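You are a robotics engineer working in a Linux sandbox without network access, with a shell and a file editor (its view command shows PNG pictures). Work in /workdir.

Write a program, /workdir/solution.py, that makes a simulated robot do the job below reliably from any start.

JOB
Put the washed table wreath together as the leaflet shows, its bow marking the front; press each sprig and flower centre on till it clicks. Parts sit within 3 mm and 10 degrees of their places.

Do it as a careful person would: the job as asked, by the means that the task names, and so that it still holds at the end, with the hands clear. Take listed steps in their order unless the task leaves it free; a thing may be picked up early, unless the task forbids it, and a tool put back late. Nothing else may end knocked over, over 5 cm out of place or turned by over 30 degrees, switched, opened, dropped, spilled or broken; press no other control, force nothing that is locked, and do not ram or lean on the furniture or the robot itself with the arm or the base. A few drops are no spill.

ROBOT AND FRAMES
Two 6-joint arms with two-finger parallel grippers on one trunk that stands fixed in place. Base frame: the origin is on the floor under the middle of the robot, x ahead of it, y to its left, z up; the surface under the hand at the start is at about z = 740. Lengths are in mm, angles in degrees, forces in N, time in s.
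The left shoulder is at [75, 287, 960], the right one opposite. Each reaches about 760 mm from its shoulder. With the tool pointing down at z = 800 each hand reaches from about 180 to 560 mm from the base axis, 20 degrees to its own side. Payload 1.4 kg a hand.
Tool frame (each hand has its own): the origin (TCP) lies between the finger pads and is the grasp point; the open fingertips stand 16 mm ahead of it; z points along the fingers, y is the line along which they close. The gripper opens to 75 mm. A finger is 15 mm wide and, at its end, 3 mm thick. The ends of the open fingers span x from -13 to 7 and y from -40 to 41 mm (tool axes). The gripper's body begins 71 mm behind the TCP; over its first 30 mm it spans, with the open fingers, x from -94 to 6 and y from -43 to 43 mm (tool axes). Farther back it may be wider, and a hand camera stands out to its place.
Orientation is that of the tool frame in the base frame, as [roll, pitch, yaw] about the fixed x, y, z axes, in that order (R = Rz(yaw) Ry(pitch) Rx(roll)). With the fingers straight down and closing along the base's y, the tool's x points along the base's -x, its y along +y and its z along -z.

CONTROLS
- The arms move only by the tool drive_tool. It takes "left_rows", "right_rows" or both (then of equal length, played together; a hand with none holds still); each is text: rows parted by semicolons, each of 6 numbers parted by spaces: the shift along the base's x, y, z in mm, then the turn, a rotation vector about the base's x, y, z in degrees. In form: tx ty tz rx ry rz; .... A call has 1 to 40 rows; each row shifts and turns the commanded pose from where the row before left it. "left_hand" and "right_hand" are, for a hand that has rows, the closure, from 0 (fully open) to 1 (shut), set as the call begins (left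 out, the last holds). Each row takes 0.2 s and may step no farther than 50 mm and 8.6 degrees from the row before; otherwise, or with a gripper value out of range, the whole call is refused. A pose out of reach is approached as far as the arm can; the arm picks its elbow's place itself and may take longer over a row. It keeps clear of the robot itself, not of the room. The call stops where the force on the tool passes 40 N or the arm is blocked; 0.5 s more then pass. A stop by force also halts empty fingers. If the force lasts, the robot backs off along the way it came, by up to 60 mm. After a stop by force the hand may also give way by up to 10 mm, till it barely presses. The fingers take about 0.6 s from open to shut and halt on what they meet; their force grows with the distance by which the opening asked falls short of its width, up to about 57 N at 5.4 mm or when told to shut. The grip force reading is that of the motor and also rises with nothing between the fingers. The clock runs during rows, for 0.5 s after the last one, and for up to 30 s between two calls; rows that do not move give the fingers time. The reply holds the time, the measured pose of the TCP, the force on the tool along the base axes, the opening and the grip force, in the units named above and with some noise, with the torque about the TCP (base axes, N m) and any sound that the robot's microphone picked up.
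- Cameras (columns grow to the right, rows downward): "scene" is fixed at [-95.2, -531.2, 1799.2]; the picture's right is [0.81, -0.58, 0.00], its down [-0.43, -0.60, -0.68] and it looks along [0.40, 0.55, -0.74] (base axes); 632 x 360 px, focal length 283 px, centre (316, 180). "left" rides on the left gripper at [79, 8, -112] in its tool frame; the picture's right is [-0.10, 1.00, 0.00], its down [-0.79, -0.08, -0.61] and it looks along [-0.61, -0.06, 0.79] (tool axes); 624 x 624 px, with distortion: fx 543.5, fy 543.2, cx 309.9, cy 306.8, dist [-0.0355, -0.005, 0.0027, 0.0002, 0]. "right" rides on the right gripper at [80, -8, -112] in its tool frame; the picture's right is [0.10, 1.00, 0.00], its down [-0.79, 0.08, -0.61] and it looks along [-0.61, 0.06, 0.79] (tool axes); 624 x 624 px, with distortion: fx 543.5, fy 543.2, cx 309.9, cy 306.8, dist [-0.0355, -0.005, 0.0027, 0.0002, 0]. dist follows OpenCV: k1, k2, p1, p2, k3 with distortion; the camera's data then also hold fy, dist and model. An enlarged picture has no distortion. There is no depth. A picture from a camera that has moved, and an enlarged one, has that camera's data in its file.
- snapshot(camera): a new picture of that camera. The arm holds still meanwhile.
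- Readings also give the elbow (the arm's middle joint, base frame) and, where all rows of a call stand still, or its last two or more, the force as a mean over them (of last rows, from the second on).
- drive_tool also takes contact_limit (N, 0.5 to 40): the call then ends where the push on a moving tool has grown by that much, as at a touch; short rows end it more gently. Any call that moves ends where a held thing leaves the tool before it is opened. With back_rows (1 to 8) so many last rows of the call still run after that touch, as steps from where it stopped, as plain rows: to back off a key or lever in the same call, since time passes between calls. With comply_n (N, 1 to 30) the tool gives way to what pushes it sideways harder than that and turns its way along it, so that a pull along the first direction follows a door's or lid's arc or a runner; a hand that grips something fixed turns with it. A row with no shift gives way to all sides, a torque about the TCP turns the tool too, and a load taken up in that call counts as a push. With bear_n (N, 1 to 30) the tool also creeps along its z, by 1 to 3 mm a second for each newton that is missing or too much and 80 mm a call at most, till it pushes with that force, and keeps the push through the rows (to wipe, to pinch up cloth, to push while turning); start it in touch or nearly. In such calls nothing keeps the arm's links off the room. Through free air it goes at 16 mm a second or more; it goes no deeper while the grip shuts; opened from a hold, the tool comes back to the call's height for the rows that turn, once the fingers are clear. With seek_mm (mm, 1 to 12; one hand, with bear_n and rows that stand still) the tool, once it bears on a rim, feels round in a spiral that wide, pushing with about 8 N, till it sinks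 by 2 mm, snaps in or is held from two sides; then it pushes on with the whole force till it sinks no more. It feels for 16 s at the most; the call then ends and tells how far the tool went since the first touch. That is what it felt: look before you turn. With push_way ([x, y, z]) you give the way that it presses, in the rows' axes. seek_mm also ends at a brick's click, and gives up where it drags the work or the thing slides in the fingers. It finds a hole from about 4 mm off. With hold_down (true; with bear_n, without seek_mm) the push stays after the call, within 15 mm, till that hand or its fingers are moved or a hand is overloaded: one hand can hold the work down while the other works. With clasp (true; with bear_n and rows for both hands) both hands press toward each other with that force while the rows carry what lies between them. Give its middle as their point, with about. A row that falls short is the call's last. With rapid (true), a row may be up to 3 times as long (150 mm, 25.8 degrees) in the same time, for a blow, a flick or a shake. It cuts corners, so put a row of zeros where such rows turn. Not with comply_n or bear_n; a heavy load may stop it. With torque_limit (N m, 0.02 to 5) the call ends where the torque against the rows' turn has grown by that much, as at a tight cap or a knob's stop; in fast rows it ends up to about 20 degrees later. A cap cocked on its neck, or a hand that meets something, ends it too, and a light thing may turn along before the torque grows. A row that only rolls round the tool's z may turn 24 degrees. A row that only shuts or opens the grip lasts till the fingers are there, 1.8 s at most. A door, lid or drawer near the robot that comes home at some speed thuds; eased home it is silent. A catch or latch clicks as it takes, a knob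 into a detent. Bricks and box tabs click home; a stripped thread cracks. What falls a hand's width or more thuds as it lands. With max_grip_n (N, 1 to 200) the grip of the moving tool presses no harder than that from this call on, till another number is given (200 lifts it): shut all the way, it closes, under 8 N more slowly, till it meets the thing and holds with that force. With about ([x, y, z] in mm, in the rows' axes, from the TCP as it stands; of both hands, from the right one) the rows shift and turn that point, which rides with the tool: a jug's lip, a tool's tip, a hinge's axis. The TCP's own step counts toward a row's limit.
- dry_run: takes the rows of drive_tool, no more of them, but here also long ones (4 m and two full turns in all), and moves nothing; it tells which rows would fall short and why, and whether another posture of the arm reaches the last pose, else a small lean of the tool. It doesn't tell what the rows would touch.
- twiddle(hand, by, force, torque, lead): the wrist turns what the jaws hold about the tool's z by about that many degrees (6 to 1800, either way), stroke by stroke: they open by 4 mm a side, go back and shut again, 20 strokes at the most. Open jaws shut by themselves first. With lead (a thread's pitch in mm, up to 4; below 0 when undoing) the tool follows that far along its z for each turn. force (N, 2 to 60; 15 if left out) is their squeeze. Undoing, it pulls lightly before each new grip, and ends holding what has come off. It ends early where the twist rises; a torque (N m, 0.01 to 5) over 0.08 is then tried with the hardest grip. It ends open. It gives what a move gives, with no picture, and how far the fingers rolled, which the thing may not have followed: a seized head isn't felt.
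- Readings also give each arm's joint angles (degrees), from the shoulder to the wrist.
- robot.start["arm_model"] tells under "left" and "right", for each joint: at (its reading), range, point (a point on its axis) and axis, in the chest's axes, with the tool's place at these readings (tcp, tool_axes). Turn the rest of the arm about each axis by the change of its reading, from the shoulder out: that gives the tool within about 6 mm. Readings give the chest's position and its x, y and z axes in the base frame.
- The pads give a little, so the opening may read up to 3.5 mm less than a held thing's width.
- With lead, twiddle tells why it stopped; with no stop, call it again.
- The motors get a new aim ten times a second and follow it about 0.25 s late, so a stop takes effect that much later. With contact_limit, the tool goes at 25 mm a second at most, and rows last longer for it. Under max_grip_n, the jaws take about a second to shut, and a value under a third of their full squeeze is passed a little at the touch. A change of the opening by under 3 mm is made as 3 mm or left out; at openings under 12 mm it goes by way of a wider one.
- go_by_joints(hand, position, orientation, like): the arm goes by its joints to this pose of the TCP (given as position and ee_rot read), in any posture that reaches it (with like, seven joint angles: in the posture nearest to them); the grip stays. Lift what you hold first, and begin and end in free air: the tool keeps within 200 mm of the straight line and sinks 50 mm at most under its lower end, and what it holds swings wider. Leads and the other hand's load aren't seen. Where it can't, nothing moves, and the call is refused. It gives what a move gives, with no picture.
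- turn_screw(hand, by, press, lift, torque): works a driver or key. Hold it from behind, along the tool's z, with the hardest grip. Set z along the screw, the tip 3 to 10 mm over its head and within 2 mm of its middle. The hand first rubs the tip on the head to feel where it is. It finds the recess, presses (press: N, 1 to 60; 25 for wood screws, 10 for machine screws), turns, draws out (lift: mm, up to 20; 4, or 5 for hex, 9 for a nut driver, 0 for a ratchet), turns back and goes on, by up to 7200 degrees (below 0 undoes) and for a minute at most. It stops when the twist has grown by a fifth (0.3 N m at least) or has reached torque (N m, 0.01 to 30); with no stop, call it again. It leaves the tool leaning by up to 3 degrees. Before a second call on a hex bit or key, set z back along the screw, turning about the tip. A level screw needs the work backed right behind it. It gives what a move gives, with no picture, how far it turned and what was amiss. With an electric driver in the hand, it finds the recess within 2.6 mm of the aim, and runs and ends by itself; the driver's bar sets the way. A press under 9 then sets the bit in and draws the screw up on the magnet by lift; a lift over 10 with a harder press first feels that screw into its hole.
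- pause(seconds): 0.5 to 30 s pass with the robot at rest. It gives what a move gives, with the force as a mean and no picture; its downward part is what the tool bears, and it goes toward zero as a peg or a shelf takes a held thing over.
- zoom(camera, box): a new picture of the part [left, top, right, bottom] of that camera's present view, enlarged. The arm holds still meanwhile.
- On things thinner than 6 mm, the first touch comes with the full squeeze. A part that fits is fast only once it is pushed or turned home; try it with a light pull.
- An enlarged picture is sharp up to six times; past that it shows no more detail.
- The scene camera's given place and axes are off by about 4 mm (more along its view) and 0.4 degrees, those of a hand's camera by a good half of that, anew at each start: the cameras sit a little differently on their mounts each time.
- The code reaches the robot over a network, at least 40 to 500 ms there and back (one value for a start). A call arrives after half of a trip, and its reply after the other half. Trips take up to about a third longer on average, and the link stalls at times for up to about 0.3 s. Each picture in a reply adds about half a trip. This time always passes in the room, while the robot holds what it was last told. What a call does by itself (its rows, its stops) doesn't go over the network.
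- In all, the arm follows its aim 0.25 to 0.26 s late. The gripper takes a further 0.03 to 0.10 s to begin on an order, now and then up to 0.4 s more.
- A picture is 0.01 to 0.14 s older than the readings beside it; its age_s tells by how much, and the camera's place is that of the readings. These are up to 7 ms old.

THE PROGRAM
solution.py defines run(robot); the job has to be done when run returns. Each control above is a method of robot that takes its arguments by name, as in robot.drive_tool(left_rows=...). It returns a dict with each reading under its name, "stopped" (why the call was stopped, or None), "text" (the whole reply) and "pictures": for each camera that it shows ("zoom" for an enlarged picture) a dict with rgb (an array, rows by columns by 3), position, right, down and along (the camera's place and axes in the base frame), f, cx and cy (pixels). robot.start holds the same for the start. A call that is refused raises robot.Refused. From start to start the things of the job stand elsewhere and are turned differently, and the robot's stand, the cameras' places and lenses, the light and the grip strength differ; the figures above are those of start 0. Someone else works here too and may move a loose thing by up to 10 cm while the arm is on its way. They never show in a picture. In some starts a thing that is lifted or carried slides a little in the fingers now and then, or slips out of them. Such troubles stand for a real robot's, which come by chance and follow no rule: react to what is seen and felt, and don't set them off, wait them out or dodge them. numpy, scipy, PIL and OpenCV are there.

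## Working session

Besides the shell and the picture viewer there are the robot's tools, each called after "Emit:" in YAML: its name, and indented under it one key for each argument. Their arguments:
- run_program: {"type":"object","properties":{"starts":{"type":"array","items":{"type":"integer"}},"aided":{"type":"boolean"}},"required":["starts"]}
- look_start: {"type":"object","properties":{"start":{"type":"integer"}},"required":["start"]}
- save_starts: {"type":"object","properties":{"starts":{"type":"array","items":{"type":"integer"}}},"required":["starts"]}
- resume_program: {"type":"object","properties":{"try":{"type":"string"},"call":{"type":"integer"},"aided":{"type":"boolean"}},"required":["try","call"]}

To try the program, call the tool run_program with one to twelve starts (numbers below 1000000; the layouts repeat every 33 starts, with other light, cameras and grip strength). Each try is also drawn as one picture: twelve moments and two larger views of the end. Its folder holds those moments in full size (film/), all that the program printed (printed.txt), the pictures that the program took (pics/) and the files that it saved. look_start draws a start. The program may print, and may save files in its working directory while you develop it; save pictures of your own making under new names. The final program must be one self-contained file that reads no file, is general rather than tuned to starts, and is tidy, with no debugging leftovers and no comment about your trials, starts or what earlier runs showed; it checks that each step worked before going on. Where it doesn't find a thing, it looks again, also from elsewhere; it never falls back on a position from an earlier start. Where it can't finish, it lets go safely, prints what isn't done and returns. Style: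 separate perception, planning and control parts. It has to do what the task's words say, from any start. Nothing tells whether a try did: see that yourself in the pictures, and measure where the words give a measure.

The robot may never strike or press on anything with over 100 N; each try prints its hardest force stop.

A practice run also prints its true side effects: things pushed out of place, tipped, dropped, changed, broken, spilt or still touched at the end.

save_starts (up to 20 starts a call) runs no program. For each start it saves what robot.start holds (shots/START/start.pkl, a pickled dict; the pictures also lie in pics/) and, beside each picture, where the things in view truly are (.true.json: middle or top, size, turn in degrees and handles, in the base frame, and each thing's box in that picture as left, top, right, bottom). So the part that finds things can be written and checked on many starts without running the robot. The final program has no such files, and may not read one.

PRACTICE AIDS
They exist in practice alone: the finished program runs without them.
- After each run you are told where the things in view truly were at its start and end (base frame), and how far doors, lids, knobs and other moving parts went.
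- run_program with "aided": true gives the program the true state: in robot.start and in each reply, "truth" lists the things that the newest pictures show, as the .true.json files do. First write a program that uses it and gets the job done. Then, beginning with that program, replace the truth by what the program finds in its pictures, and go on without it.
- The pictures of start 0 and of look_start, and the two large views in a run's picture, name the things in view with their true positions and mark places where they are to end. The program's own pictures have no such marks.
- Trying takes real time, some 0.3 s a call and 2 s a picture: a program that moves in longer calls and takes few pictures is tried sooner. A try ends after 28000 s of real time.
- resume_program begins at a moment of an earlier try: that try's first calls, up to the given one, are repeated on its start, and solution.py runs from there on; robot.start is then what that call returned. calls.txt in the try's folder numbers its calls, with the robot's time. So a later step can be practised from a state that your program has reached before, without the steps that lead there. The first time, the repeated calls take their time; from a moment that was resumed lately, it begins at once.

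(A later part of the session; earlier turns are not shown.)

View /workdir/runs/003_start0/film.png

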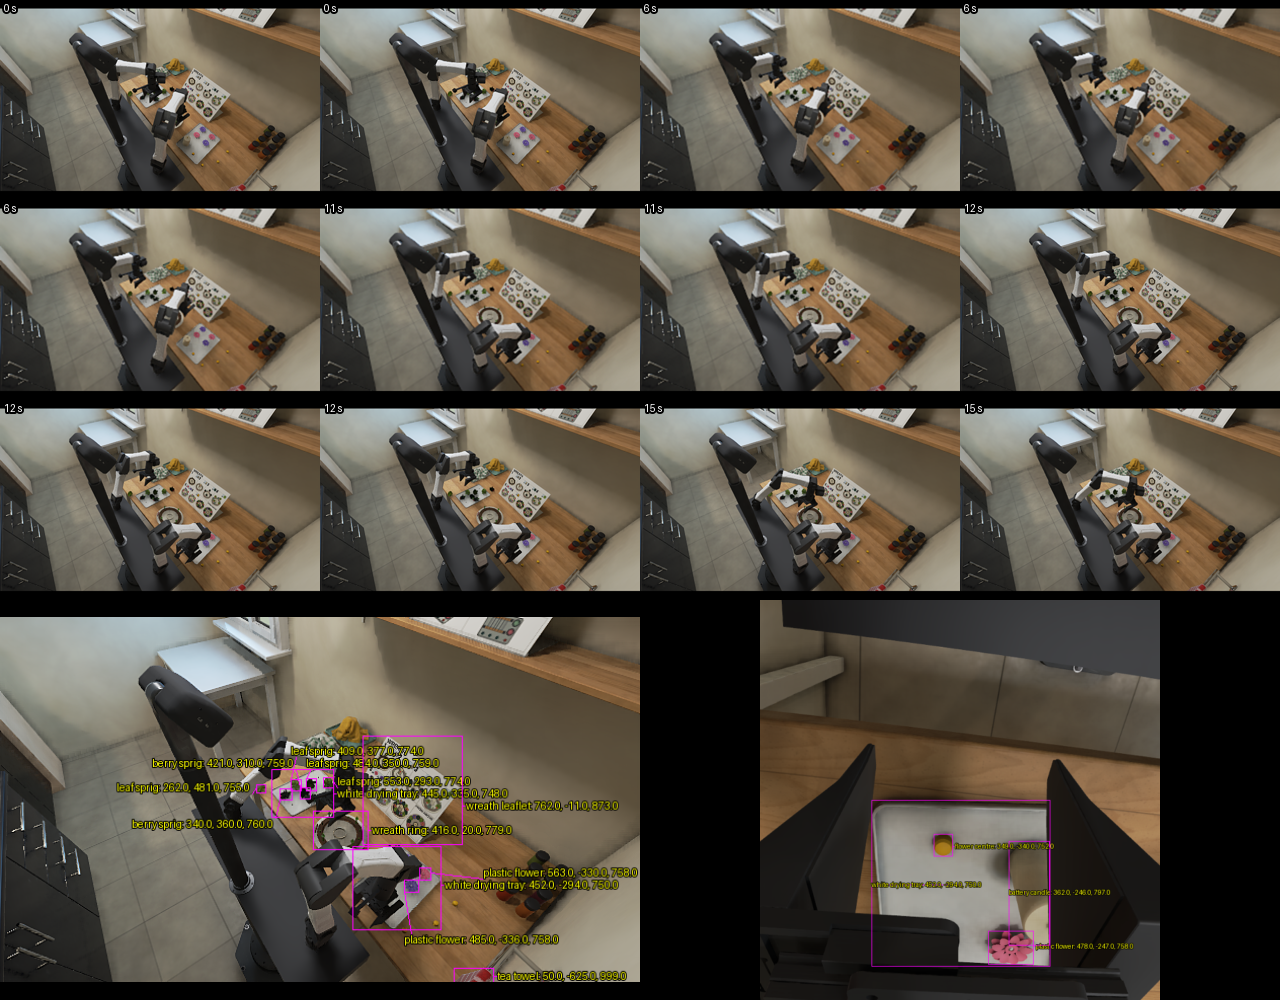

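View /workdir/runs/003_start0/pics/007_right.png

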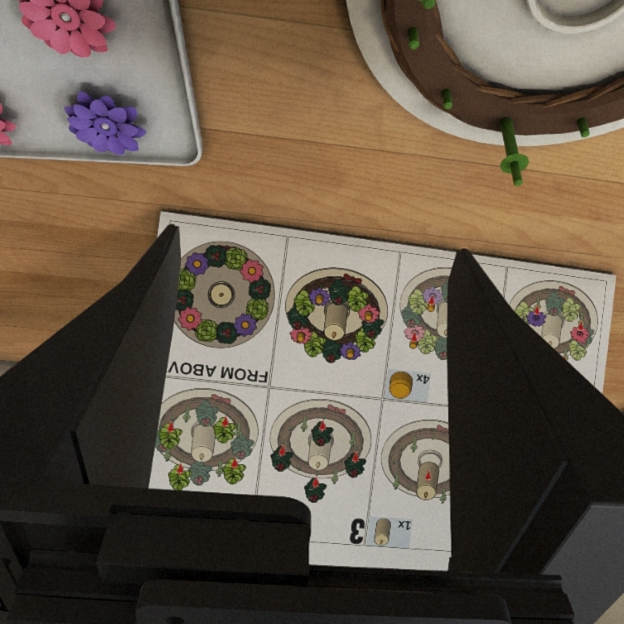

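View /workdir/runs/003_start0/pics/001_zoom.png

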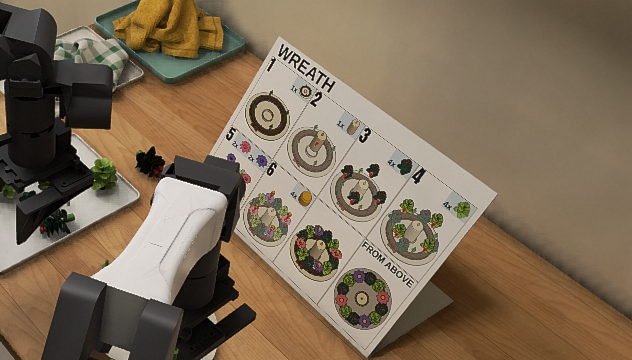

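```bash
cd /workdir; cat > kin.py <<'E'
import numpy as np
from scipy.spatial.transform import Rotation as Rot
def R_of(rpy): return Rot.from_euler('xyz',rpy,degrees=True).as_matrix()
def rot(axis,deg):
    a=np.asarray(axis,float); a=a/np.linalg.norm(a); t=np.radians(deg)
    K=np.array([[0,-a[2],a[1]],[a[2],0,-a[0]],[-a[1],a[0],0]])
    return np.eye(3)+np.sin(t)*K+(1-np.cos(t))*K@K
def rotvec(R): return Rot.from_matrix(R).as_rotvec(degrees=True)
class Kin:
    def __init__(s,st,hand):
        m=st['arm_model'][hand]; idx=[0,1,3,4,5,6]
        C=np.array(st['chest axes']).T; c=np.array(st['chest position'])
        s.q0=np.array(m['at'])[idx]; s.lim=np.array(m['range'])[idx]
        s.pt=np.array(m['point'])[idx]@C.T+c; s.ax=np.array(m['axis'])[idx]@C.T
        s.ax/=np.linalg.norm(s.ax,axis=1)[:,None]
        s.p0=C@m['tcp']+c; s.R0=C@np.array(m['tool_axes']).T
        s.R0=Rot.from_matrix(s.R0).as_matrix()
    def fk(s,q,full=False):
        R=np.eye(3); t=np.zeros(3); P=[];A=[]
        for i in range(6):
            P.append(R@s.pt[i]+t); A.append(R@s.ax[i])
            Ri=rot(s.ax[i],q[i]-s.q0[i]); t=t+R@(s.pt[i]-Ri@s.pt[i]); R=R@Ri
        if full: return R@s.p0+t,R@s.R0,np.array(P),np.array(A)
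        return R@s.p0+t,R@s.R0
    def ik(s,p,R,q=None):
        q=np.array(s.q0 if q is None else q,float)
        for it in range(60):
            pp,RR,P,A=s.fk(q,True)
            e=np.r_[p-pp,np.radians(rotvec(R@RR.T))*200]
            if np.linalg.norm(e)<0.05: break
            J=np.vstack([np.cross(A,pp-P).T,A.T*200])
            d=np.degrees(J.T@np.linalg.solve(J@J.T+25*np.eye(6),e))
            q=q+d*min(1,20/np.abs(d).max())
        margin=np.min(np.r_[q-s.lim[:,0],s.lim[:,1]-q])
        return q,np.linalg.norm(e),margin
def ori(yaw,pitch): return Rot.from_euler('ZY',[yaw,-pitch],degrees=True).as_matrix()@np.diag([-1,1,-1.])
E
cat > /tmp/t.py <<'E'
import pickle,numpy as np,sys
sys.path.insert(0,'/workdir')
from kin import *
np.set_printoptions(precision=1,suppress=True,linewidth=200)
st=pickle.load(open('shots/0/start.pkl','rb'))
K=Kin(st,'left')
for q in ([-4.9,22.7,81,87.3,90.8,-4.8],[39.5,42.1,61.6,84.7,83.1,38.9]):
    p,R=K.fk(q);print(p,Rot.from_matrix(R).as_euler('xyz',degrees=True))
K2=Kin(st,'right')
p,R=K2.fk([-10.7, -1.7, 125.5, 69.5, 91.9, -10.4]);print(p,Rot.from_matrix(R).as_euler('xyz',degrees=True))
print(K.fk([0,0,90,0,90,0],True))
print(K2.fk([0,0,90,0,90,0],True))
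# reach map: radial distance from shoulder axis vs z for pitch
for pitch in (-30,-15,0,15,30,45,60,75,90):
    print('pitch',pitch)
    for z in (755,800,850,900,950,1000):
        ok=[]
        for r in range(60,760,10):
            q,e,m=K.ik(np.array([60+r,300,z]),ori(0,pitch),[0,30,80,60,90,0])
            if e<0.5 and m>1: ok.append(r)
        print('  z',z,(ok[0],ok[-1]) if ok else None)
E
python3 /tmp/t.py; for s in 0 1 2 3 4 5 6 7 8 9 10 11; do python3 - <<E
import json
seen={}
for c in ('scene','left','right'):
    for t in json.load(open(f'shots/$s/pics/000_{c}.true.json'))['things']:
        seen[(t['name'],tuple(t['centre']))]=t
print($s, [(k[0][:6],int(k[1][0]),int(k[1][1]),'U' if t['tilt']==0 else 'L') if 'sprig' in k[0] else (k[0][:8],int(k[1][0]),int(k[1][1])) for k,t in sorted(seen.items()) if 'plastic' not in k[0]])
E
done
```

```text
[343.6 330.6 976.4] [-179.9  -11.  -180. ]
[323.9  21.4 927.9] [-179.9  -10.9  179.9]
[ 206.9 -341.2  913.9] [ 179.4  -13.4 -180. ]
(array([ 565.3,  300.4, 1239.9]), array([[ 0., -0.,  1.],
       [ 0.,  1.,  0.],
       [-1.,  0.,  0.]]), array([[  60. ,  300.1,  919.1],
       [  80. ,  300.1,  960. ],
       [  80. ,  300.1, 1224. ],
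       [ 325. ,  300.2, 1284. ],
       [ 399. ,  300.3, 1323.4],
       [ 434.3,  300.3, 1283.9]]), array([[ 0.,  0., -1.],
       [-0.,  1.,  0.],
       [-0.,  1.,  0.],
       [-0.,  1., -0.],
       [-0., -0.,  1.],
       [-1., -0., -0.]]))
(array([ 565.6, -299.7, 1239.9]), array([[-0., -0.,  1.],
       [ 0.,  1.,  0.],
       [-1.,  0., -0.]]), array([[  60.2, -299.9,  919.1],
       [  80.2, -299.9,  960. ],
       [  80.3, -299.9, 1224. ],
       [ 325.3, -299.7, 1283.9],
       [ 399.2, -299.7, 1323.4],
       [ 434.6, -299.8, 1283.9]]), array([[ 0.,  0.,  1.],
       [-0.,  1.,  0.],
       [-0.,  1., -0.],
       [-0.,  1., -0.],
       [-0., -0., -1.],
       [ 1.,  0., -0.]]))
pitch -30
  z 755 (60, 350)
  z 800 (60, 340)
  z 850 (60, 310)
  z 900 (60, 260)
  z 950 (60, 140)
  z 1000 None
pitch -15
  z 755 (60, 420)
  z 800 (60, 410)
  z 850 (60, 390)
  z 900 (60, 360)
  z 950 (60, 290)
  z 1000 None
pitch 0
  z 755 (60, 490)
  z 800 (60, 480)
  z 850 (60, 470)
  z 900 (60, 450)
  z 950 (60, 410)
  z 1000 (110, 340)
pitch 15
  z 755 (130, 550)
  z 800 (80, 540)
  z 850 (60, 530)
  z 900 (60, 520)
  z 950 (60, 500)
  z 1000 (70, 460)
pitch 30
  z 755 (190, 610)
  z 800 (160, 610)
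  z 850 (70, 600)
  z 900 (60, 590)
  z 950 (60, 560)
  z 1000 (60, 540)
pitch 45
  z 755 (250, 670)
  z 800 (240, 670)
  z 850 (140, 660)
  z 900 (120, 650)
  z 950 (80, 630)
  z 1000 (60, 610)
pitch 60
  z 755 (330, 720)
  z 800 (300, 720)
  z 850 (290, 720)
  z 900 (180, 710)
  z 950 (160, 700)
  z 1000 (120, 680)
pitch 75
  z 755 (470, 740)
  z 800 (430, 750)
  z 850 (350, 750)
  z 900 (320, 750)
  z 950 (220, 740)
  z 1000 (200, 730)
pitch 90
  z 755 (590, 750)
  z 800 (570, 750)
  z 850 (540, 750)
  z 900 (470, 750)
  z 950 (350, 750)
  z 1000 (300, 750)
0 [('battery ', 362, -246), ('berry ', 340, 360, 'L'), ('berry ', 421, 310, 'L'), ('berry ', 435, 260, 'L'), ('berry ', 653, 287, 'L'), ('leaf s', 262, 481, 'L'), ('leaf s', 409, 377, 'U'), ('leaf s', 484, 350, 'L'), ('leaf s', 553, 293, 'U'), ('white dr', 445, 335), ('white dr', 452, -294), ('wreath r', 416, 20)]
1 [('battery ', 326, -273), ('berry ', 474, 331, 'L'), ('berry ', 526, 249, 'L'), ('berry ', 553, 377, 'U'), ('flower c', 402, -375), ('leaf s', 337, 293, 'U'), ('leaf s', 397, 345, 'L'), ('leaf s', 443, 257, 'L'), ('leaf s', 680, 297, 'L'), ('white dr', 445, -315), ('white dr', 445, 335), ('wreath r', 411, -46)]
2 [('battery ', 408, -188), ('berry ', 398, 356, 'L'), ('berry ', 488, 310, 'L'), ('berry ', 559, 306, 'L'), ('berry ', 709, 360, 'L'), ('flower c', 415, -436), ('flower c', 429, -259), ('flower c', 655, -274), ('leaf s', 466, 386, 'L'), ('leaf s', 539, 393, 'L'), ('leaf s', 593, 387, 'L'), ('wreath r', 512, 44)]
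3 [('battery ', 400, -88), ('berry ', 387, 527, 'U'), ('berry ', 459, 443, 'U'), ('berry ', 520, 427, 'L'), ('berry ', 705, 455, 'L'), ('flower c', 443, -234), ('flower c', 495, -296), ('flower c', 633, -296), ('leaf s', 369, 580, 'U'), ('leaf s', 570, 516, 'L'), ('leaf s', 621, 432, 'L'), ('wreath r', 472, 174)]
4 [('battery ', 329, -323), ('berry ', 383, 334, 'L'), ('berry ', 425, 282, 'L'), ('berry ', 517, 250, 'L'), ('berry ', 553, 327, 'U'), ('flower c', 413, -326), ('flower c', 416, -415), ('flower c', 438, -502), ('leaf s', 337, 243, 'U'), ('leaf s', 481, 327, 'U'), ('leaf s', 574, 254, 'L'), ('wreath r', 434, -33)]
5 [('battery ', 368, -233), ('berry ', 389, 448, 'L'), ('berry ', 465, 321, 'L'), ('berry ', 560, 327, 'L'), ('berry ', 598, 430, 'U'), ('flower c', 407, -366), ('flower c', 451, -282), ('flower c', 659, -343), ('leaf s', 390, 388, 'L'), ('leaf s', 526, 429, 'U'), ('leaf s', 662, 357, 'L'), ('wreath r', 494, 82)]
6 [('battery ', 281, -202), ('berry ', 267, 471, 'L'), ('berry ', 377, 305, 'L'), ('berry ', 444, 313, 'L'), ('berry ', 498, 450, 'L'), ('flower c', 348, -233), ('flower c', 359, -402), ('leaf s', 287, 343, 'U'), ('leaf s', 359, 427, 'U'), ('leaf s', 425, 391, 'L'), ('leaf s', 607, 362, 'L'), ('wreath r', 425, 88)]
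7 [('battery ', 302, -253), ('berry ', 286, 348, 'L'), ('berry ', 366, 257, 'L'), ('berry ', 477, 291, 'L'), ('berry ', 497, 368, 'U'), ('flower c', 286, -460), ('flower c', 322, -401), ('flower c', 546, -279), ('leaf s', 278, 293, 'U'), ('leaf s', 407, 332, 'L'), ('leaf s', 570, 296, 'L'), ('wreath r', 380, -10)]
8 [('battery ', 460, -209), ('berry ', 437, 427, 'U'), ('berry ', 527, 377, 'L'), ('berry ', 629, 304, 'L'), ('berry ', 653, 449, 'L'), ('flower c', 494, -338), ('flower c', 515, -390), ('flower c', 709, -247), ('leaf s', 437, 343, 'U'), ('leaf s', 523, 310, 'L'), ('leaf s', 716, 344, 'L'), ('wreath r', 477, 59)]
9 [('battery ', 332, -320), ('berry ', 416, 345, 'L'), ('berry ', 475, 205, 'L'), ('berry ', 511, 265, 'L'), ('berry ', 657, 307, 'L'), ('flower c', 418, -508), ('flower c', 516, -502), ('flower c', 614, -432), ('leaf s', 329, 248, 'U'), ('leaf s', 477, 324, 'U'), ('leaf s', 563, 254, 'L'), ('wreath r', 394, -49)]
10 [('battery ', 451, -150), ('berry ', 386, 455, 'L'), ('berry ', 452, 360, 'L'), ('berry ', 520, 351, 'L'), ('berry ', 708, 427, 'L'), ('flower c', 471, -411), ('flower c', 503, -339), ('flower c', 615, -329), ('leaf s', 366, 401, 'L'), ('leaf s', 573, 471, 'L'), ('leaf s', 603, 393, 'U'), ('wreath r', 509, 116)]
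11 [('battery ', 273, -358), ('berry ', 272, 465, 'L'), ('berry ', 364, 367, 'L'), ('berry ', 466, 386, 'L'), ('berry ', 515, 407, 'L'), ('flower c', 375, -190), ('flower c', 386, -241), ('flower c', 466, -339), ('flower c', 513, -348), ('leaf s', 265, 399, 'L'), ('leaf s', 450, 462, 'L'), ('wreath r', 402, 129)]
```

```bash
cd /workdir; cat > ex_lib.py <<'E'
class Arm:
    def __init__(s,robot,h):
        s.robot=robot; s.h=h; st=robot.start; s.last=st
        s.p=np.array(st[h+'_position'],float); s.R=R_of(st[h+'_ee_rot'])
    def move(s,p,R,step=40,**kw):
        h=s.h; p=np.array(p,float)
        dp=p-s.p; dr=rotvec(R@s.R.T)
        n=int(max(1,np.ceil(np.linalg.norm(dp)/step),np.ceil(np.linalg.norm(dr)/8)))
        rows=';'.join([' '.join('%.3f'%v for v in np.r_[dp,dr]/n)]*n)
        r=s.robot.drive_tool(**{h+'_rows':rows},**kw)
        s.p=p; s.R=R; s.last=r
        print(h,'cmd',np.round(p,1),'got',r[h+'_position'],'rot err',np.round(rotvec(R_of(r[h+'_ee_rot'])@R.T),1),'F',r[h+'_force'],'w',r[h+'_width'],r['stopped'],[ (k,v) for k,v in r.items() if 'reach' in k or 'sound' in k])
        return r
E
cat > body.py <<'E'
def cam_pose_look(h,target,dist,yaw,pitch,ahead=0):
    R=ori(yaw,pitch); c=np.array([79.5,8 if h=='left' else -8,-112.])
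    d=np.array([-0.42,-0.04 if h=='left' else 0.04,0.907])
    return np.array(target)-R@(c+d*dist),R
def run(robot):
    L=Arm(robot,'left'); Rr=Arm(robot,'right')
    L.move([250,400,1000],ori(0,0))
    Rr.move([250,-400,980],ori(0,0))
    r=robot.zoom(camera='scene',box=[350,115,455,220])
    r=robot.snapshot(camera='scene')
    T=r['truth']; 
    ring=[t for t in T if 'ring' in t['name']][0]['centre']
    lf=[t for t in T if 'leaflet' in t['name']]
    print(lf)
    lf=lf[0]['centre'] if lf else [ring[0]+340,ring[1],873]
    Rr.move([lf[0]-230,lf[1],1020],ori(10,35))
    r=robot.snapshot(camera='right')
    r=robot.zoom(camera='right',box=[150,0,462,312])
    Rr.move([ring[0]-20,ring[1],900],ori(15,0))
    r=robot.snapshot(camera='right')
    Rr.move([ring[0]-60,ring[1],840],ori(15,30))
    r=robot.snapshot(camera='right')
    Rr.move([400,-300,930],ori(0,0))
    r=robot.snapshot(camera='right')
    L.move([450,335,900],ori(0,0))
    r=robot.snapshot(camera='left')
    r=robot.zoom(camera='left',box=[160,50,460,350])
    print(r['truth'])
E
cat kin.py ex_lib.py body.py > solution.py
```

```text
(no output)
```

Emit:
run_program:
  starts: [0,1,2,3]
  aided: true

```text
start 0: the program ran to its end; ended at 19 s after 16 calls; force stops 0; side effects: none; picture: runs/004_start0/film.png
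truly, at the start (base frame, mm): wreath ring middle [416.0, 20.0, 779.0], turned -139.0 degrees; plastic flower middle [555.0, -240.0, 758.0], turned -85.0 degrees; plastic flower middle [563.0, -330.0, 758.0], turned -85.0 degrees; plastic flower middle [485.0, -336.0, 758.0], turned -85.0 degrees; plastic flower middle [478.0, -247.0, 758.0], turned -85.0 degrees; battery candle middle [362.0, -246.0, 797.0], turned -85.0 degrees; berry sprig middle [653.0, 287.0, 755.0], turned -1.0 degrees; leaf sprig middle [553.0, 293.0, 774.0], turned -16.0 degrees; berry sprig middle [435.0, 260.0, 759.0], turned 80.0 degrees; leaf sprig middle [484.0, 350.0, 759.0], turned -44.0 degrees; berry sprig middle [421.0, 310.0, 759.0], turned -13.0 degrees; leaf sprig middle [262.0, 481.0, 755.0], turned 147.0 degrees; berry sprig middle [340.0, 360.0, 760.0], turned 94.0 degrees; leaf sprig middle [409.0, 377.0, 774.0], turned -43.0 degrees; white drying tray middle [452.0, -294.0, 750.0], turned -85.0 degrees; white drying tray middle [445.0, 335.0, 748.0], turned -90.0 degrees
truly, at the end (base frame, mm): wreath ring middle [416.0, 20.0, 779.0], turned -139.0 degrees; plastic flower middle [555.0, -240.0, 758.0], turned -85.0 degrees; plastic flower middle [563.0, -330.0, 758.0], turned -85.0 degrees; plastic flower middle [485.0, -336.0, 758.0], turned -85.0 degrees; plastic flower middle [478.0, -247.0, 758.0], turned -85.0 degrees; battery candle middle [362.0, -246.0, 797.0], turned -85.0 degrees; berry sprig middle [653.0, 287.0, 755.0], turned -1.0 degrees; flower centre middle [570.0, -478.0, 748.0], turned -171.0 degrees; leaf sprig middle [553.0, 293.0, 774.0], turned -16.0 degrees; berry sprig middle [435.0, 260.0, 759.0], turned 80.0 degrees; flower centre middle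 [454.0, -483.0, 748.0], turned -89.0 degrees; leaf sprig middle [484.0, 350.0, 759.0], turned -44.0 degrees; berry sprig middle [421.0, 310.0, 759.0], turned -13.0 degrees; flower centre middle [349.0, -340.0, 752.0], turned -85.0 degrees; leaf sprig middle [262.0, 481.0, 755.0], turned 147.0 degrees; berry sprig middle [340.0, 360.0, 760.0], turned 94.0 degrees
 -300.  930.] got [381.3, -324.3, 927.7] rot err [-0.4  1.5 -0.6] F [-4.5, 0.8, -1.3] w 75.0 None []
left cmd [450. 335. 900.] got [448.7, 337.7, 902.5] rot err [ 0.6 -0.6 -0.1] F [-9.9, -1.0, -2.1] w 75.0 None []
[{'name': 'wreath ring', 'centre': [416.0, 20.0, 779.0], 'size': [242.0, 242.0, 78.0], 'yaw': -139.0, 'tilt': 0, 'foot_top_z': [740.0, 818.0]}, {'name': 'plastic flower', 'centre': [555.0, -240.0, 758.0], 'size': [48.0, 48.0, 8.0], 'yaw': -85.0, 'tilt': 0, 'foot_top_z': [754.0, 762.0]}, {'name': 'plastic flower', 'centre': [563.0, -330.0, 758.0], 'size': [48.0, 48.0, 8.0], 'yaw': -85.0, 'tilt': 0, 'foot_top_z': [754.0, 762.0]}, {'name': 'plastic flower', 'centre': [485.0, -336.0, 758.0], 'size': [48.0, 48.0, 8.0], 'yaw': -85.0, 'tilt': 0, 'foot_top_z': [754.0, 762.0]}, {'name': 'plastic flower', 'centre': [478.0, -247.0, 758.0], 'size': [48.0, 48.0, 8.0], 'yaw': -85.0, 'tilt': 0, 'foot_top_z': [754.0, 762.0]}, {'name': 'battery candle', 'centre': [362.0, -246.0, 797.0], 'size': [50.0, 50.0, 107.0], 'yaw': -85.0, 'tilt': 0, 'foot_top_z': [744.0, 851.0]}, {'name': 'berry sprig', 'centre': [653.0, 287.0, 755.0], 'size': [32.0, 32.0, 61.0], 'yaw': -1.0, 'tilt': 90, 'foot_top_z': [736.0, 775.0]}, {'name': 'flower centre', 'centre': [570.0, -478.0, 748.0], 'size': [18.0, 18.0, 16.0], 'yaw': -171.0, 'tilt': 0, 'foot_top_z': [740.0, 755.0]}, {'name': 'leaf sprig', 'centre': [553.0, 293.0, 774.0], 'size': [32.0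, 32.0, 61.0], 'yaw': -16.0, 'tilt': 0, 'foot_top_z': [744.0, 805.0]}, {'name': 'berry sprig', 'centre': [435.0, 260.0, 759.0], 'size': [32.0, 32.0, 61.0], 'yaw': 80.0, 'tilt': 90, 'foot_top_z': [737.0, 782.0]}, {'name': 'flower centre', 'centre': [454.0, -483.0, 748.0], 'size': [18.0, 18.0, 16.0], 'yaw': -89.0, 'tilt': 0, 'foot_top_z': [740.0, 755.0]}, {'name': 'leaf sprig', 'centre': [484.0, 350.0, 759.0], 'size': [32.0, 32.0, 61.0], 'yaw': -44.0, 'tilt': 90, 'foot_top_z': [740.0, 779.0]}, {'name': 'berry sprig', 'centre': [421.0, 310.0, 759.0], 'size': [32.0, 32.0, 61.0], 'yaw': -13.0, 'tilt': 90, 'foot_top_z': [740.0, 779.0]}, {'name': 'flower centre', 'centre': [349.0, -340.0, 752.0], 'size': [18.0, 18.0, 16.0], 'yaw': -85.0, 'tilt': 0, 'foot_top_z': [744.0, 759.0]}, {'name': 'leaf sprig', 'centre': [262.0, 481.0, 755.0], 'size': [32.0, 32.0, 61.0], 'yaw': 147.0, 'tilt': 90, 'foot_top_z': [736.0, 775.0]}, {'name': 'berry sprig', 'centre': [340.0, 360.0, 760.0], 'size': [32.0, 32.0, 61.0], 'yaw': 94.0, 'tilt': 90, 'foot_top_z': [742.0, 777.0]}]

start 1: the program ran to its end; ended at 16 s after 16 calls; force stops 0; side effects: none; picture: runs/004_start1/film.png
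truly, at the start (base frame, mm): wreath ring middle [411.0, -46.0, 779.0], turned 101.0 degrees; plastic flower middle [553.0, -270.0, 758.0], turned -90.0 degrees; plastic flower middle [553.0, -360.0, 758.0], turned -90.0 degrees; plastic flower middle [475.0, -360.0, 758.0], turned -90.0 degrees; plastic flower middle [475.0, -270.0, 758.0], turned -90.0 degrees; battery candle middle [326.0, -273.0, 797.0], turned -143.0 degrees; berry sprig middle [553.0, 377.0, 774.0], turned -90.0 degrees; leaf sprig middle [680.0, 297.0, 756.0], turned 144.0 degrees; berry sprig middle [474.0, 331.0, 759.0], turned -33.0 degrees; leaf sprig middle [443.0, 257.0, 759.0], turned -4.0 degrees; berry sprig middle [526.0, 249.0, 759.0], turned 162.0 degrees; flower centre middle [402.0, -375.0, 752.0], turned 42.0 degrees; leaf sprig middle [337.0, 293.0, 774.0], turned -154.0 degrees; leaf sprig middle [397.0, 345.0, 759.0], turned -153.0 degrees; white drying tray middle [445.0, -315.0, 750.0], turned -90.0 degrees; white drying tray middle [445.0, 335.0, 748.0], turned -90.0 degrees
truly, at the end (base frame, mm): wreath ring middle [411.0, -46.0, 779.0], turned 101.0 degrees; plastic flower middle [553.0, -270.0, 758.0], turned -90.0 degrees; plastic flower middle [553.0, -360.0, 758.0], turned -90.0 degrees; plastic flower middle [475.0, -360.0, 758.0], turned -90.0 degrees; plastic flower middle [475.0, -270.0, 758.0], turned -90.0 degrees; battery candle middle [326.0, -273.0, 797.0], turned -143.0 degrees; berry sprig middle [553.0, 377.0, 774.0], turned -90.0 degrees; flower centre middle [613.0, -314.0, 748.0], turned 65.0 degrees; leaf sprig middle [680.0, 297.0, 756.0], turned 144.0 degrees; berry sprig middle [474.0, 331.0, 759.0], turned -33.0 degrees; leaf sprig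 middle [443.0, 257.0, 759.0], turned -4.0 degrees; berry sprig middle [526.0, 249.0, 759.0], turned 162.0 degrees; flower centre middle [402.0, -375.0, 752.0], turned 42.0 degrees; leaf sprig middle [337.0, 293.0, 774.0], turned -154.0 degrees; berry sprig middle [337.0, 346.0, 759.0], turned -168.0 degrees; flower centre middle [446.0, -464.0, 748.0], turned -2.0 degrees
. -300.  930.] got [399.0, -299.1, 930.6] rot err [-0.1 -0.4 -0.3] F [-7.6, 1.0, -2.9] w 74.9 None []
left cmd [450. 335. 900.] got [447.8, 337.5, 902.9] rot err [ 0.1 -0.2  0. ] F [-8.6, 0.4, -3.2] w 74.9 None []
[{'name': 'wreath ring', 'centre': [411.0, -46.0, 779.0], 'size': [242.0, 242.0, 78.0], 'yaw': 101.0, 'tilt': 0, 'foot_top_z': [740.0, 818.0]}, {'name': 'plastic flower', 'centre': [553.0, -270.0, 758.0], 'size': [48.0, 48.0, 8.0], 'yaw': -90.0, 'tilt': 0, 'foot_top_z': [754.0, 762.0]}, {'name': 'plastic flower', 'centre': [553.0, -360.0, 758.0], 'size': [48.0, 48.0, 8.0], 'yaw': -90.0, 'tilt': 0, 'foot_top_z': [754.0, 762.0]}, {'name': 'plastic flower', 'centre': [475.0, -360.0, 758.0], 'size': [48.0, 48.0, 8.0], 'yaw': -90.0, 'tilt': 0, 'foot_top_z': [754.0, 762.0]}, {'name': 'plastic flower', 'centre': [475.0, -270.0, 758.0], 'size': [48.0, 48.0, 8.0], 'yaw': -90.0, 'tilt': 0, 'foot_top_z': [754.0, 762.0]}, {'name': 'battery candle', 'centre': [326.0, -273.0, 797.0], 'size': [50.0, 50.0, 107.0], 'yaw': -143.0, 'tilt': 0, 'foot_top_z': [744.0, 851.0]}, {'name': 'berry sprig', 'centre': [553.0, 377.0, 774.0], 'size': [32.0, 32.0, 61.0], 'yaw': -90.0, 'tilt': 0, 'foot_top_z': [744.0, 805.0]}, {'name': 'flower centre', 'centre': [613.0, -314.0, 748.0], 'size': [18.0, 18.0, 16.0], 'yaw': 65.0, 'tilt': 0, 'foot_top_z': [740.0, 755.0]}, {'name': 'leaf sprig', 'centre': [680.0, 297.0, 756.0], 'size':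 [32.0, 32.0, 61.0], 'yaw': 144.0, 'tilt': 90, 'foot_top_z': [740.0, 772.0]}, {'name': 'berry sprig', 'centre': [474.0, 331.0, 759.0], 'size': [32.0, 32.0, 61.0], 'yaw': -33.0, 'tilt': 90, 'foot_top_z': [740.0, 779.0]}, {'name': 'leaf sprig', 'centre': [443.0, 257.0, 759.0], 'size': [32.0, 32.0, 61.0], 'yaw': -4.0, 'tilt': 90, 'foot_top_z': [740.0, 779.0]}, {'name': 'berry sprig', 'centre': [526.0, 249.0, 759.0], 'size': [32.0, 32.0, 61.0], 'yaw': 162.0, 'tilt': 90, 'foot_top_z': [740.0, 779.0]}, {'name': 'flower centre', 'centre': [402.0, -375.0, 752.0], 'size': [18.0, 18.0, 16.0], 'yaw': 42.0, 'tilt': 0, 'foot_top_z': [744.0, 759.0]}, {'name': 'leaf sprig', 'centre': [337.0, 293.0, 774.0], 'size': [32.0, 32.0, 61.0], 'yaw': -154.0, 'tilt': 0, 'foot_top_z': [744.0, 805.0]}, {'name': 'berry sprig', 'centre': [337.0, 346.0, 759.0], 'size': [32.0, 32.0, 61.0], 'yaw': -168.0, 'tilt': 90, 'foot_top_z': [740.0, 779.0]}, {'name': 'flower centre', 'centre': [446.0, -464.0, 748.0], 'size': [18.0, 18.0, 16.0], 'yaw': -2.0, 'tilt': 0, 'foot_top_z': [740.0, 755.0]}]

start 2: the program ran to its end; ended at 23 s after 16 calls; force stops 0; side effects: none; picture: runs/004_start2/film.png
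truly, at the start (base frame, mm): wreath ring middle [512.0, 44.0, 779.0], turned 162.0 degrees; plastic flower middle [603.0, -220.0, 758.0], turned -90.0 degrees; plastic flower middle [603.0, -310.0, 758.0], turned -90.0 degrees; plastic flower middle [525.0, -310.0, 758.0], turned -90.0 degrees; plastic flower middle [525.0, -220.0, 758.0], turned -90.0 degrees; battery candle middle [408.0, -188.0, 797.0], turned -28.0 degrees; berry sprig middle [709.0, 360.0, 756.0], turned -155.0 degrees; flower centre middle [415.0, -436.0, 748.0], turned -169.0 degrees; leaf sprig middle [593.0, 387.0, 759.0], turned 165.0 degrees; berry sprig middle [559.0, 306.0, 759.0], turned 99.0 degrees; flower centre middle [429.0, -259.0, 752.0], turned 94.0 degrees; leaf sprig middle [539.0, 393.0, 759.0], turned -34.0 degrees; berry sprig middle [488.0, 310.0, 759.0], turned 141.0 degrees; flower centre middle [655.0, -274.0, 748.0], turned -69.0 degrees; berry sprig middle [398.0, 356.0, 759.0], turned 113.0 degrees; leaf sprig middle [466.0, 386.0, 759.0], turned -169.0 degrees
truly, at the end (base frame, mm): wreath ring middle [512.0, 44.0, 779.0], turned 162.0 degrees; plastic flower middle [603.0, -220.0, 758.0], turned -90.0 degrees; plastic flower middle [603.0, -310.0, 758.0], turned -90.0 degrees; plastic flower middle [525.0, -310.0, 758.0], turned -90.0 degrees; plastic flower middle [525.0, -220.0, 758.0], turned -90.0 degrees; battery candle middle [408.0, -188.0, 797.0], turned -28.0 degrees; berry sprig middle [709.0, 360.0, 756.0], turned -155.0 degrees; flower centre middle [415.0, -436.0, 748.0], turned -169.0 degrees; leaf sprig middle [593.0, 387.0, 759.0], turned 165.0 degrees; berry sprig middle [559.0, 306.0, 759.0], turned 99.0 degrees; leaf sprig middle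 [539.0, 393.0, 759.0], turned -34.0 degrees; berry sprig middle [488.0, 310.0, 759.0], turned 141.0 degrees; flower centre middle [655.0, -274.0, 748.0], turned -69.0 degrees; berry sprig middle [398.0, 356.0, 759.0], turned 113.0 degrees; leaf sprig middle [466.0, 386.0, 759.0], turned -169.0 degrees; white drying tray middle [493.0, 374.0, 748.0], turned -85.0 degrees
0.] got [300.1, -416.6, 917.3] rot err [-0.7  8.7 -2.7] F [-0.8, 1.6, -0.3] w 75.0 None []
left cmd [450. 335. 900.] got [446.2, 335.6, 902.0] rot err [ 0.4 -0.3 -0.1] F [-10.4, -0.6, -2.8] w 75.0 None []
[{'name': 'wreath ring', 'centre': [512.0, 44.0, 779.0], 'size': [242.0, 242.0, 78.0], 'yaw': 162.0, 'tilt': 0, 'foot_top_z': [740.0, 818.0]}, {'name': 'plastic flower', 'centre': [603.0, -220.0, 758.0], 'size': [48.0, 48.0, 8.0], 'yaw': -90.0, 'tilt': 0, 'foot_top_z': [754.0, 762.0]}, {'name': 'plastic flower', 'centre': [603.0, -310.0, 758.0], 'size': [48.0, 48.0, 8.0], 'yaw': -90.0, 'tilt': 0, 'foot_top_z': [754.0, 762.0]}, {'name': 'plastic flower', 'centre': [525.0, -310.0, 758.0], 'size': [48.0, 48.0, 8.0], 'yaw': -90.0, 'tilt': 0, 'foot_top_z': [754.0, 762.0]}, {'name': 'plastic flower', 'centre': [525.0, -220.0, 758.0], 'size': [48.0, 48.0, 8.0], 'yaw': -90.0, 'tilt': 0, 'foot_top_z': [754.0, 762.0]}, {'name': 'battery candle', 'centre': [408.0, -188.0, 797.0], 'size': [50.0, 50.0, 107.0], 'yaw': -28.0, 'tilt': 0, 'foot_top_z': [744.0, 851.0]}, {'name': 'berry sprig', 'centre': [709.0, 360.0, 756.0], 'size': [32.0, 32.0, 61.0], 'yaw': -155.0, 'tilt': 90, 'foot_top_z': [740.0, 772.0]}, {'name': 'flower centre', 'centre': [415.0, -436.0, 748.0], 'size': [18.0, 18.0, 16.0], 'yaw': -169.0, 'tilt': 0, 'foot_top_z': [740.0, 755.0]}, {'name': 'leaf sprig', 'centre': [593.0, 387.0, 759.0], 'size': [32.0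, 32.0, 61.0], 'yaw': 165.0, 'tilt': 90, 'foot_top_z': [740.0, 779.0]}, {'name': 'berry sprig', 'centre': [559.0, 306.0, 759.0], 'size': [32.0, 32.0, 61.0], 'yaw': 99.0, 'tilt': 90, 'foot_top_z': [737.0, 782.0]}, {'name': 'leaf sprig', 'centre': [539.0, 393.0, 759.0], 'size': [32.0, 32.0, 61.0], 'yaw': -34.0, 'tilt': 90, 'foot_top_z': [737.0, 782.0]}, {'name': 'berry sprig', 'centre': [488.0, 310.0, 759.0], 'size': [32.0, 32.0, 61.0], 'yaw': 141.0, 'tilt': 90, 'foot_top_z': [740.0, 779.0]}, {'name': 'flower centre', 'centre': [655.0, -274.0, 748.0], 'size': [18.0, 18.0, 16.0], 'yaw': -69.0, 'tilt': 0, 'foot_top_z': [740.0, 755.0]}, {'name': 'berry sprig', 'centre': [398.0, 356.0, 759.0], 'size': [32.0, 32.0, 61.0], 'yaw': 113.0, 'tilt': 90, 'foot_top_z': [740.0, 779.0]}, {'name': 'leaf sprig', 'centre': [466.0, 386.0, 759.0], 'size': [32.0, 32.0, 61.0], 'yaw': -169.0, 'tilt': 90, 'foot_top_z': [740.0, 779.0]}, {'name': 'white drying tray', 'centre': [493.0, 374.0, 748.0], 'size': [210.0, 300.0, 16.0], 'yaw': -85.0, 'tilt': 0, 'foot_top_z': [740.0, 756.0]}]

start 3: the program ran to its end; ended at 17 s after 16 calls; force stops 0; side effects: tea towel is still touched; picture: runs/004_start3/film.png
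truly, at the start (base frame, mm): wreath ring middle [472.0, 174.0, 779.0], turned -108.0 degrees; plastic flower middle [607.0, -108.0, 758.0], turned -88.0 degrees; plastic flower middle [611.0, -198.0, 758.0], turned -88.0 degrees; plastic flower middle [533.0, -201.0, 758.0], turned -88.0 degrees; plastic flower middle [529.0, -111.0, 758.0], turned -88.0 degrees; battery candle middle [400.0, -88.0, 797.0], turned -56.0 degrees; berry sprig middle [705.0, 455.0, 756.0], turned -172.0 degrees; flower centre middle [633.0, -296.0, 748.0], turned 120.0 degrees; leaf sprig middle [621.0, 432.0, 759.0], turned 163.0 degrees; berry sprig middle [520.0, 427.0, 759.0], turned 63.0 degrees; flower centre middle [495.0, -296.0, 748.0], turned -119.0 degrees; leaf sprig middle [570.0, 516.0, 759.0], turned 15.0 degrees; berry sprig middle [459.0, 443.0, 774.0], turned 132.0 degrees; leaf sprig middle [369.0, 580.0, 774.0], turned -91.0 degrees; berry sprig middle [387.0, 527.0, 774.0], turned -117.0 degrees; flower centre middle [443.0, -234.0, 752.0], turned 6.0 degrees
truly, at the end (base frame, mm): wreath ring middle [472.0, 174.0, 779.0], turned -108.0 degrees; plastic flower middle [607.0, -108.0, 758.0], turned -88.0 degrees; plastic flower middle [611.0, -198.0, 758.0], turned -88.0 degrees; plastic flower middle [533.0, -201.0, 758.0], turned -88.0 degrees; plastic flower middle [529.0, -111.0, 758.0], turned -88.0 degrees; battery candle middle [400.0, -88.0, 797.0], turned -56.0 degrees; berry sprig middle [705.0, 455.0, 756.0], turned -172.0 degrees; leaf sprig middle [621.0, 432.0, 759.0], turned 163.0 degrees; berry sprig middle [520.0, 427.0, 759.0], turned 63.0 degrees; leaf sprig middle [570.0, 516.0, 759.0], turned 15.0 degrees; berry sprig middle [459.0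, 443.0, 774.0], turned 132.0 degrees; flower centre middle [581.0, -297.0, 748.0], turned 35.0 degrees; leaf sprig middle [473.0, 517.0, 760.0], turned 139.0 degrees; tea towel middle [100.0, -476.0, 999.0], its own corners [[312.0, -488.0, 844.0], [-103.0, -464.0, 833.0], [-111.0, -483.0, 852.0], [301.0, -495.0, 838.0]], 6% lying open; white drying tray middle [495.0, 485.0, 748.0], turned -90.0 degrees; white drying tray middle [501.0, -158.0, 750.0], turned -88.0 degrees
, -1.7] w 75.0 None []
[{'name': 'wreath ring', 'centre': [472.0, 174.0, 779.0], 'size': [242.0, 242.0, 78.0], 'yaw': -108.0, 'tilt': 0, 'foot_top_z': [740.0, 818.0]}, {'name': 'plastic flower', 'centre': [607.0, -108.0, 758.0], 'size': [48.0, 48.0, 8.0], 'yaw': -88.0, 'tilt': 0, 'foot_top_z': [754.0, 762.0]}, {'name': 'plastic flower', 'centre': [611.0, -198.0, 758.0], 'size': [48.0, 48.0, 8.0], 'yaw': -88.0, 'tilt': 0, 'foot_top_z': [754.0, 762.0]}, {'name': 'plastic flower', 'centre': [533.0, -201.0, 758.0], 'size': [48.0, 48.0, 8.0], 'yaw': -88.0, 'tilt': 0, 'foot_top_z': [754.0, 762.0]}, {'name': 'plastic flower', 'centre': [529.0, -111.0, 758.0], 'size': [48.0, 48.0, 8.0], 'yaw': -88.0, 'tilt': 0, 'foot_top_z': [754.0, 762.0]}, {'name': 'battery candle', 'centre': [400.0, -88.0, 797.0], 'size': [50.0, 50.0, 107.0], 'yaw': -56.0, 'tilt': 0, 'foot_top_z': [744.0, 851.0]}, {'name': 'berry sprig', 'centre': [705.0, 455.0, 756.0], 'size': [32.0, 32.0, 61.0], 'yaw': -172.0, 'tilt': 90, 'foot_top_z': [740.0, 772.0]}, {'name': 'leaf sprig', 'centre': [621.0, 432.0, 759.0], 'size': [32.0, 32.0, 61.0], 'yaw': 163.0, 'tilt': 90, 'foot_top_z': [740.0, 779.0]}, {'name': 'berry sprig', 'centre': [520.0, 427.0, 759.0], 'size': [32.0, 32.0, 61.0], 'yaw': 63.0, 'tilt': 90, 'foot_top_z': [740.0, 779.0]}, {'name':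 'leaf sprig', 'centre': [570.0, 516.0, 759.0], 'size': [32.0, 32.0, 61.0], 'yaw': 15.0, 'tilt': 90, 'foot_top_z': [740.0, 779.0]}, {'name': 'berry sprig', 'centre': [459.0, 443.0, 774.0], 'size': [32.0, 32.0, 61.0], 'yaw': 132.0, 'tilt': 0, 'foot_top_z': [744.0, 805.0]}, {'name': 'flower centre', 'centre': [581.0, -297.0, 748.0], 'size': [18.0, 18.0, 16.0], 'yaw': 35.0, 'tilt': 0, 'foot_top_z': [740.0, 755.0]}, {'name': 'leaf sprig', 'centre': [473.0, 517.0, 760.0], 'size': [32.0, 32.0, 61.0], 'yaw': 139.0, 'tilt': 90, 'foot_top_z': [741.0, 778.0]}, {'name': 'tea towel', 'centre': [100.0, -476.0, 999.0], 'corners': [[-106.0, -466.0, 1142.0], [-110.0, -485.0, 1013.0], [313.0, -490.0, 975.0], [313.0, -474.0, 1040.0]], 'top_z': 1163.0, 'own_corners': [[312.0, -488.0, 844.0], [-103.0, -464.0, 833.0], [-112.0, -483.0, 852.0], [301.0, -495.0, 838.0]], 'lies_open': 0.06}, {'name': 'white drying tray', 'centre': [495.0, 485.0, 748.0], 'size': [210.0, 300.0, 16.0], 'yaw': -90.0, 'tilt': 0, 'foot_top_z': [740.0, 756.0]}, {'name': 'white drying tray', 'centre': [501.0, -158.0, 750.0], 'size': [210.0, 300.0, 20.0], 'yaw': -88.0, 'tilt': 0, 'foot_top_z': [740.0, 760.0]}]
```

```bash
cd /workdir; ls runs/004_start0/pics/*.png; cat > mont.py <<'E'
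import sys,cv2,numpy as np
out=sys.argv[1]; cols=int(sys.argv[2]); W=int(sys.argv[3]); fs=sys.argv[4:]
ims=[]
for f in fs:
    im=cv2.imread(f); s=W/im.shape[1]; im=cv2.resize(im,(W,int(im.shape[0]*s)),interpolation=cv2.INTER_AREA if s<1 else cv2.INTER_CUBIC)
    cv2.putText(im,f.split('/')[-1][:-4]+' '+(f.split('/')[1] if f.startswith('runs') else ''),(3,12),0,0.4,(0,255,255),1); ims.append(im)
H=max(i.shape[0] for i in ims)
ims=[np.vstack([i,np.zeros((H-i.shape[0],W,3),np.uint8)]) for i in ims]
while len(ims)%cols: ims.append(np.zeros((H,W,3),np.uint8))
cv2.imwrite(out,np.vstack([np.hstack(ims[i:i+cols]) for i in range(0,len(ims),cols)]))
E
python3 mont.py /tmp/a.png 2 632 runs/004_start*/pics/003_zoom.png; grep -h cmd runs/004_start0/printed.txt | cut -c1-260
```

```text
runs/004_start0/pics/000_left.png
runs/004_start0/pics/000_right.png
runs/004_start0/pics/000_scene.png
runs/004_start0/pics/003_zoom.png
runs/004_start0/pics/004_scene.png
runs/004_start0/pics/006_right.png
runs/004_start0/pics/007_zoom.png
runs/004_start0/pics/010_right.png
runs/004_start0/pics/012_right.png
runs/004_start0/pics/014_right.png
runs/004_start0/pics/017_left.png
runs/004_start0/pics/018_zoom.png
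left cmd [ 250.  400. 1000.] got [246.7, 400.7, 998.6] rot err [0.6 0.6 0.1] F [-2.4, -2.3, -1.7] w 75.0 None []
right cmd [ 250. -400.  980.] got [249.5, -400.8, 980.5] rot err [-0.3  0.  -0.2] F [-3.4, 2.2, -4.5] w 75.0 None []
right cmd [ 526.   20. 1020.] got [507.1, -7.1, 1005.8] rot err [-1.4  3.5 -0.5] F [4.7, 3.2, -0.8] w 75.0 None [('right hand out of reach, approached as far as the arm can', "row 13 (row 13: the arm can't take that pose from this posture; short by 30.0 mm and
right cmd [396.  20. 900.] got [378.9, -7.6, 898.8] rot err [-1.   1.5 -0.6] F [1.3, 0.3, 0.2] w 75.0 None []
right cmd [356.  20. 840.] got [339.1, -5.3, 833.8] rot err [-0.7  2.8 -0.4] F [5.3, 5.5, -1.4] w 75.0 None []
right cmd [ 400. -300.  930.] got [381.3, -324.3, 927.7] rot err [-0.4  1.5 -0.6] F [-4.5, 0.8, -1.3] w 75.0 None []
left cmd [450. 335. 900.] got [448.7, 337.7, 902.5] rot err [ 0.6 -0.6 -0.1] F [-9.9, -1.0, -2.1] w 75.0 None []
```

View /tmp/a.png

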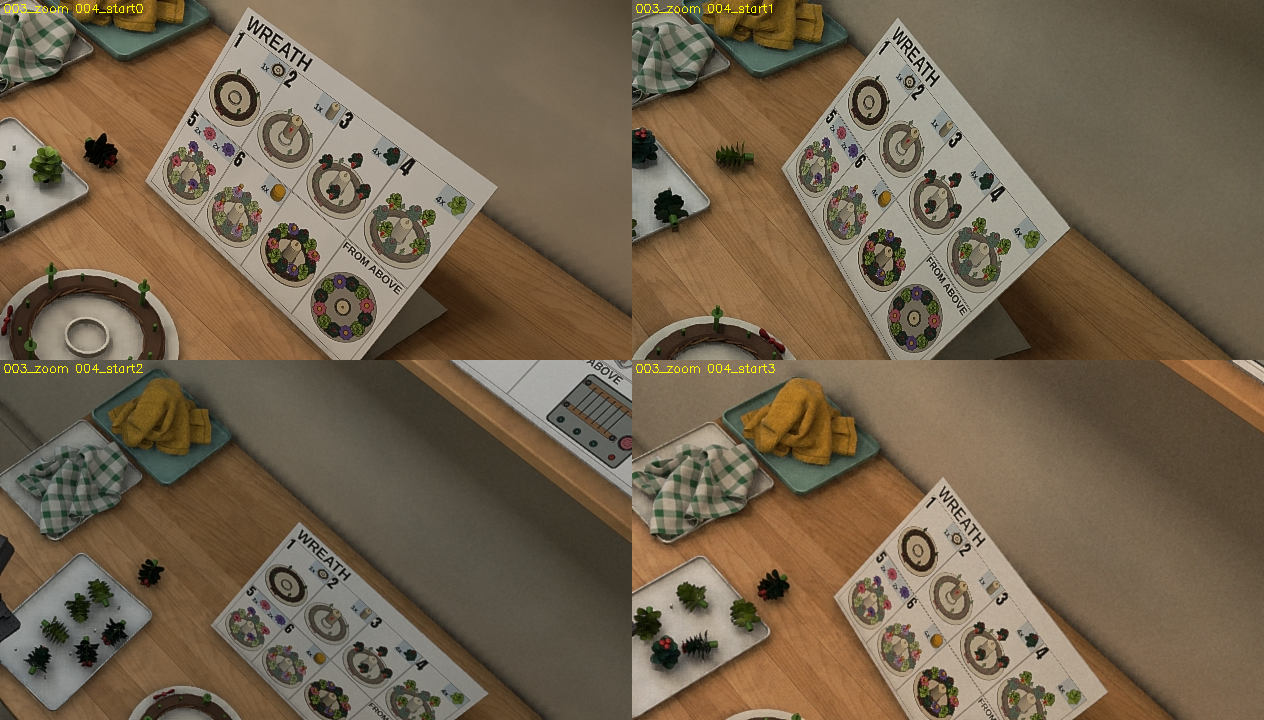

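```bash
cd /workdir; python3 mont.py /tmp/a.png 2 624 runs/004_start0/pics/{006_right,007_zoom,010_right,012_right}.png; python3 mont.py /tmp/b.png 2 624 runs/004_start0/pics/{014_right,017_left,018_zoom}.png runs/004_start1/pics/*_zoom.png
```

```text
(no output)
```

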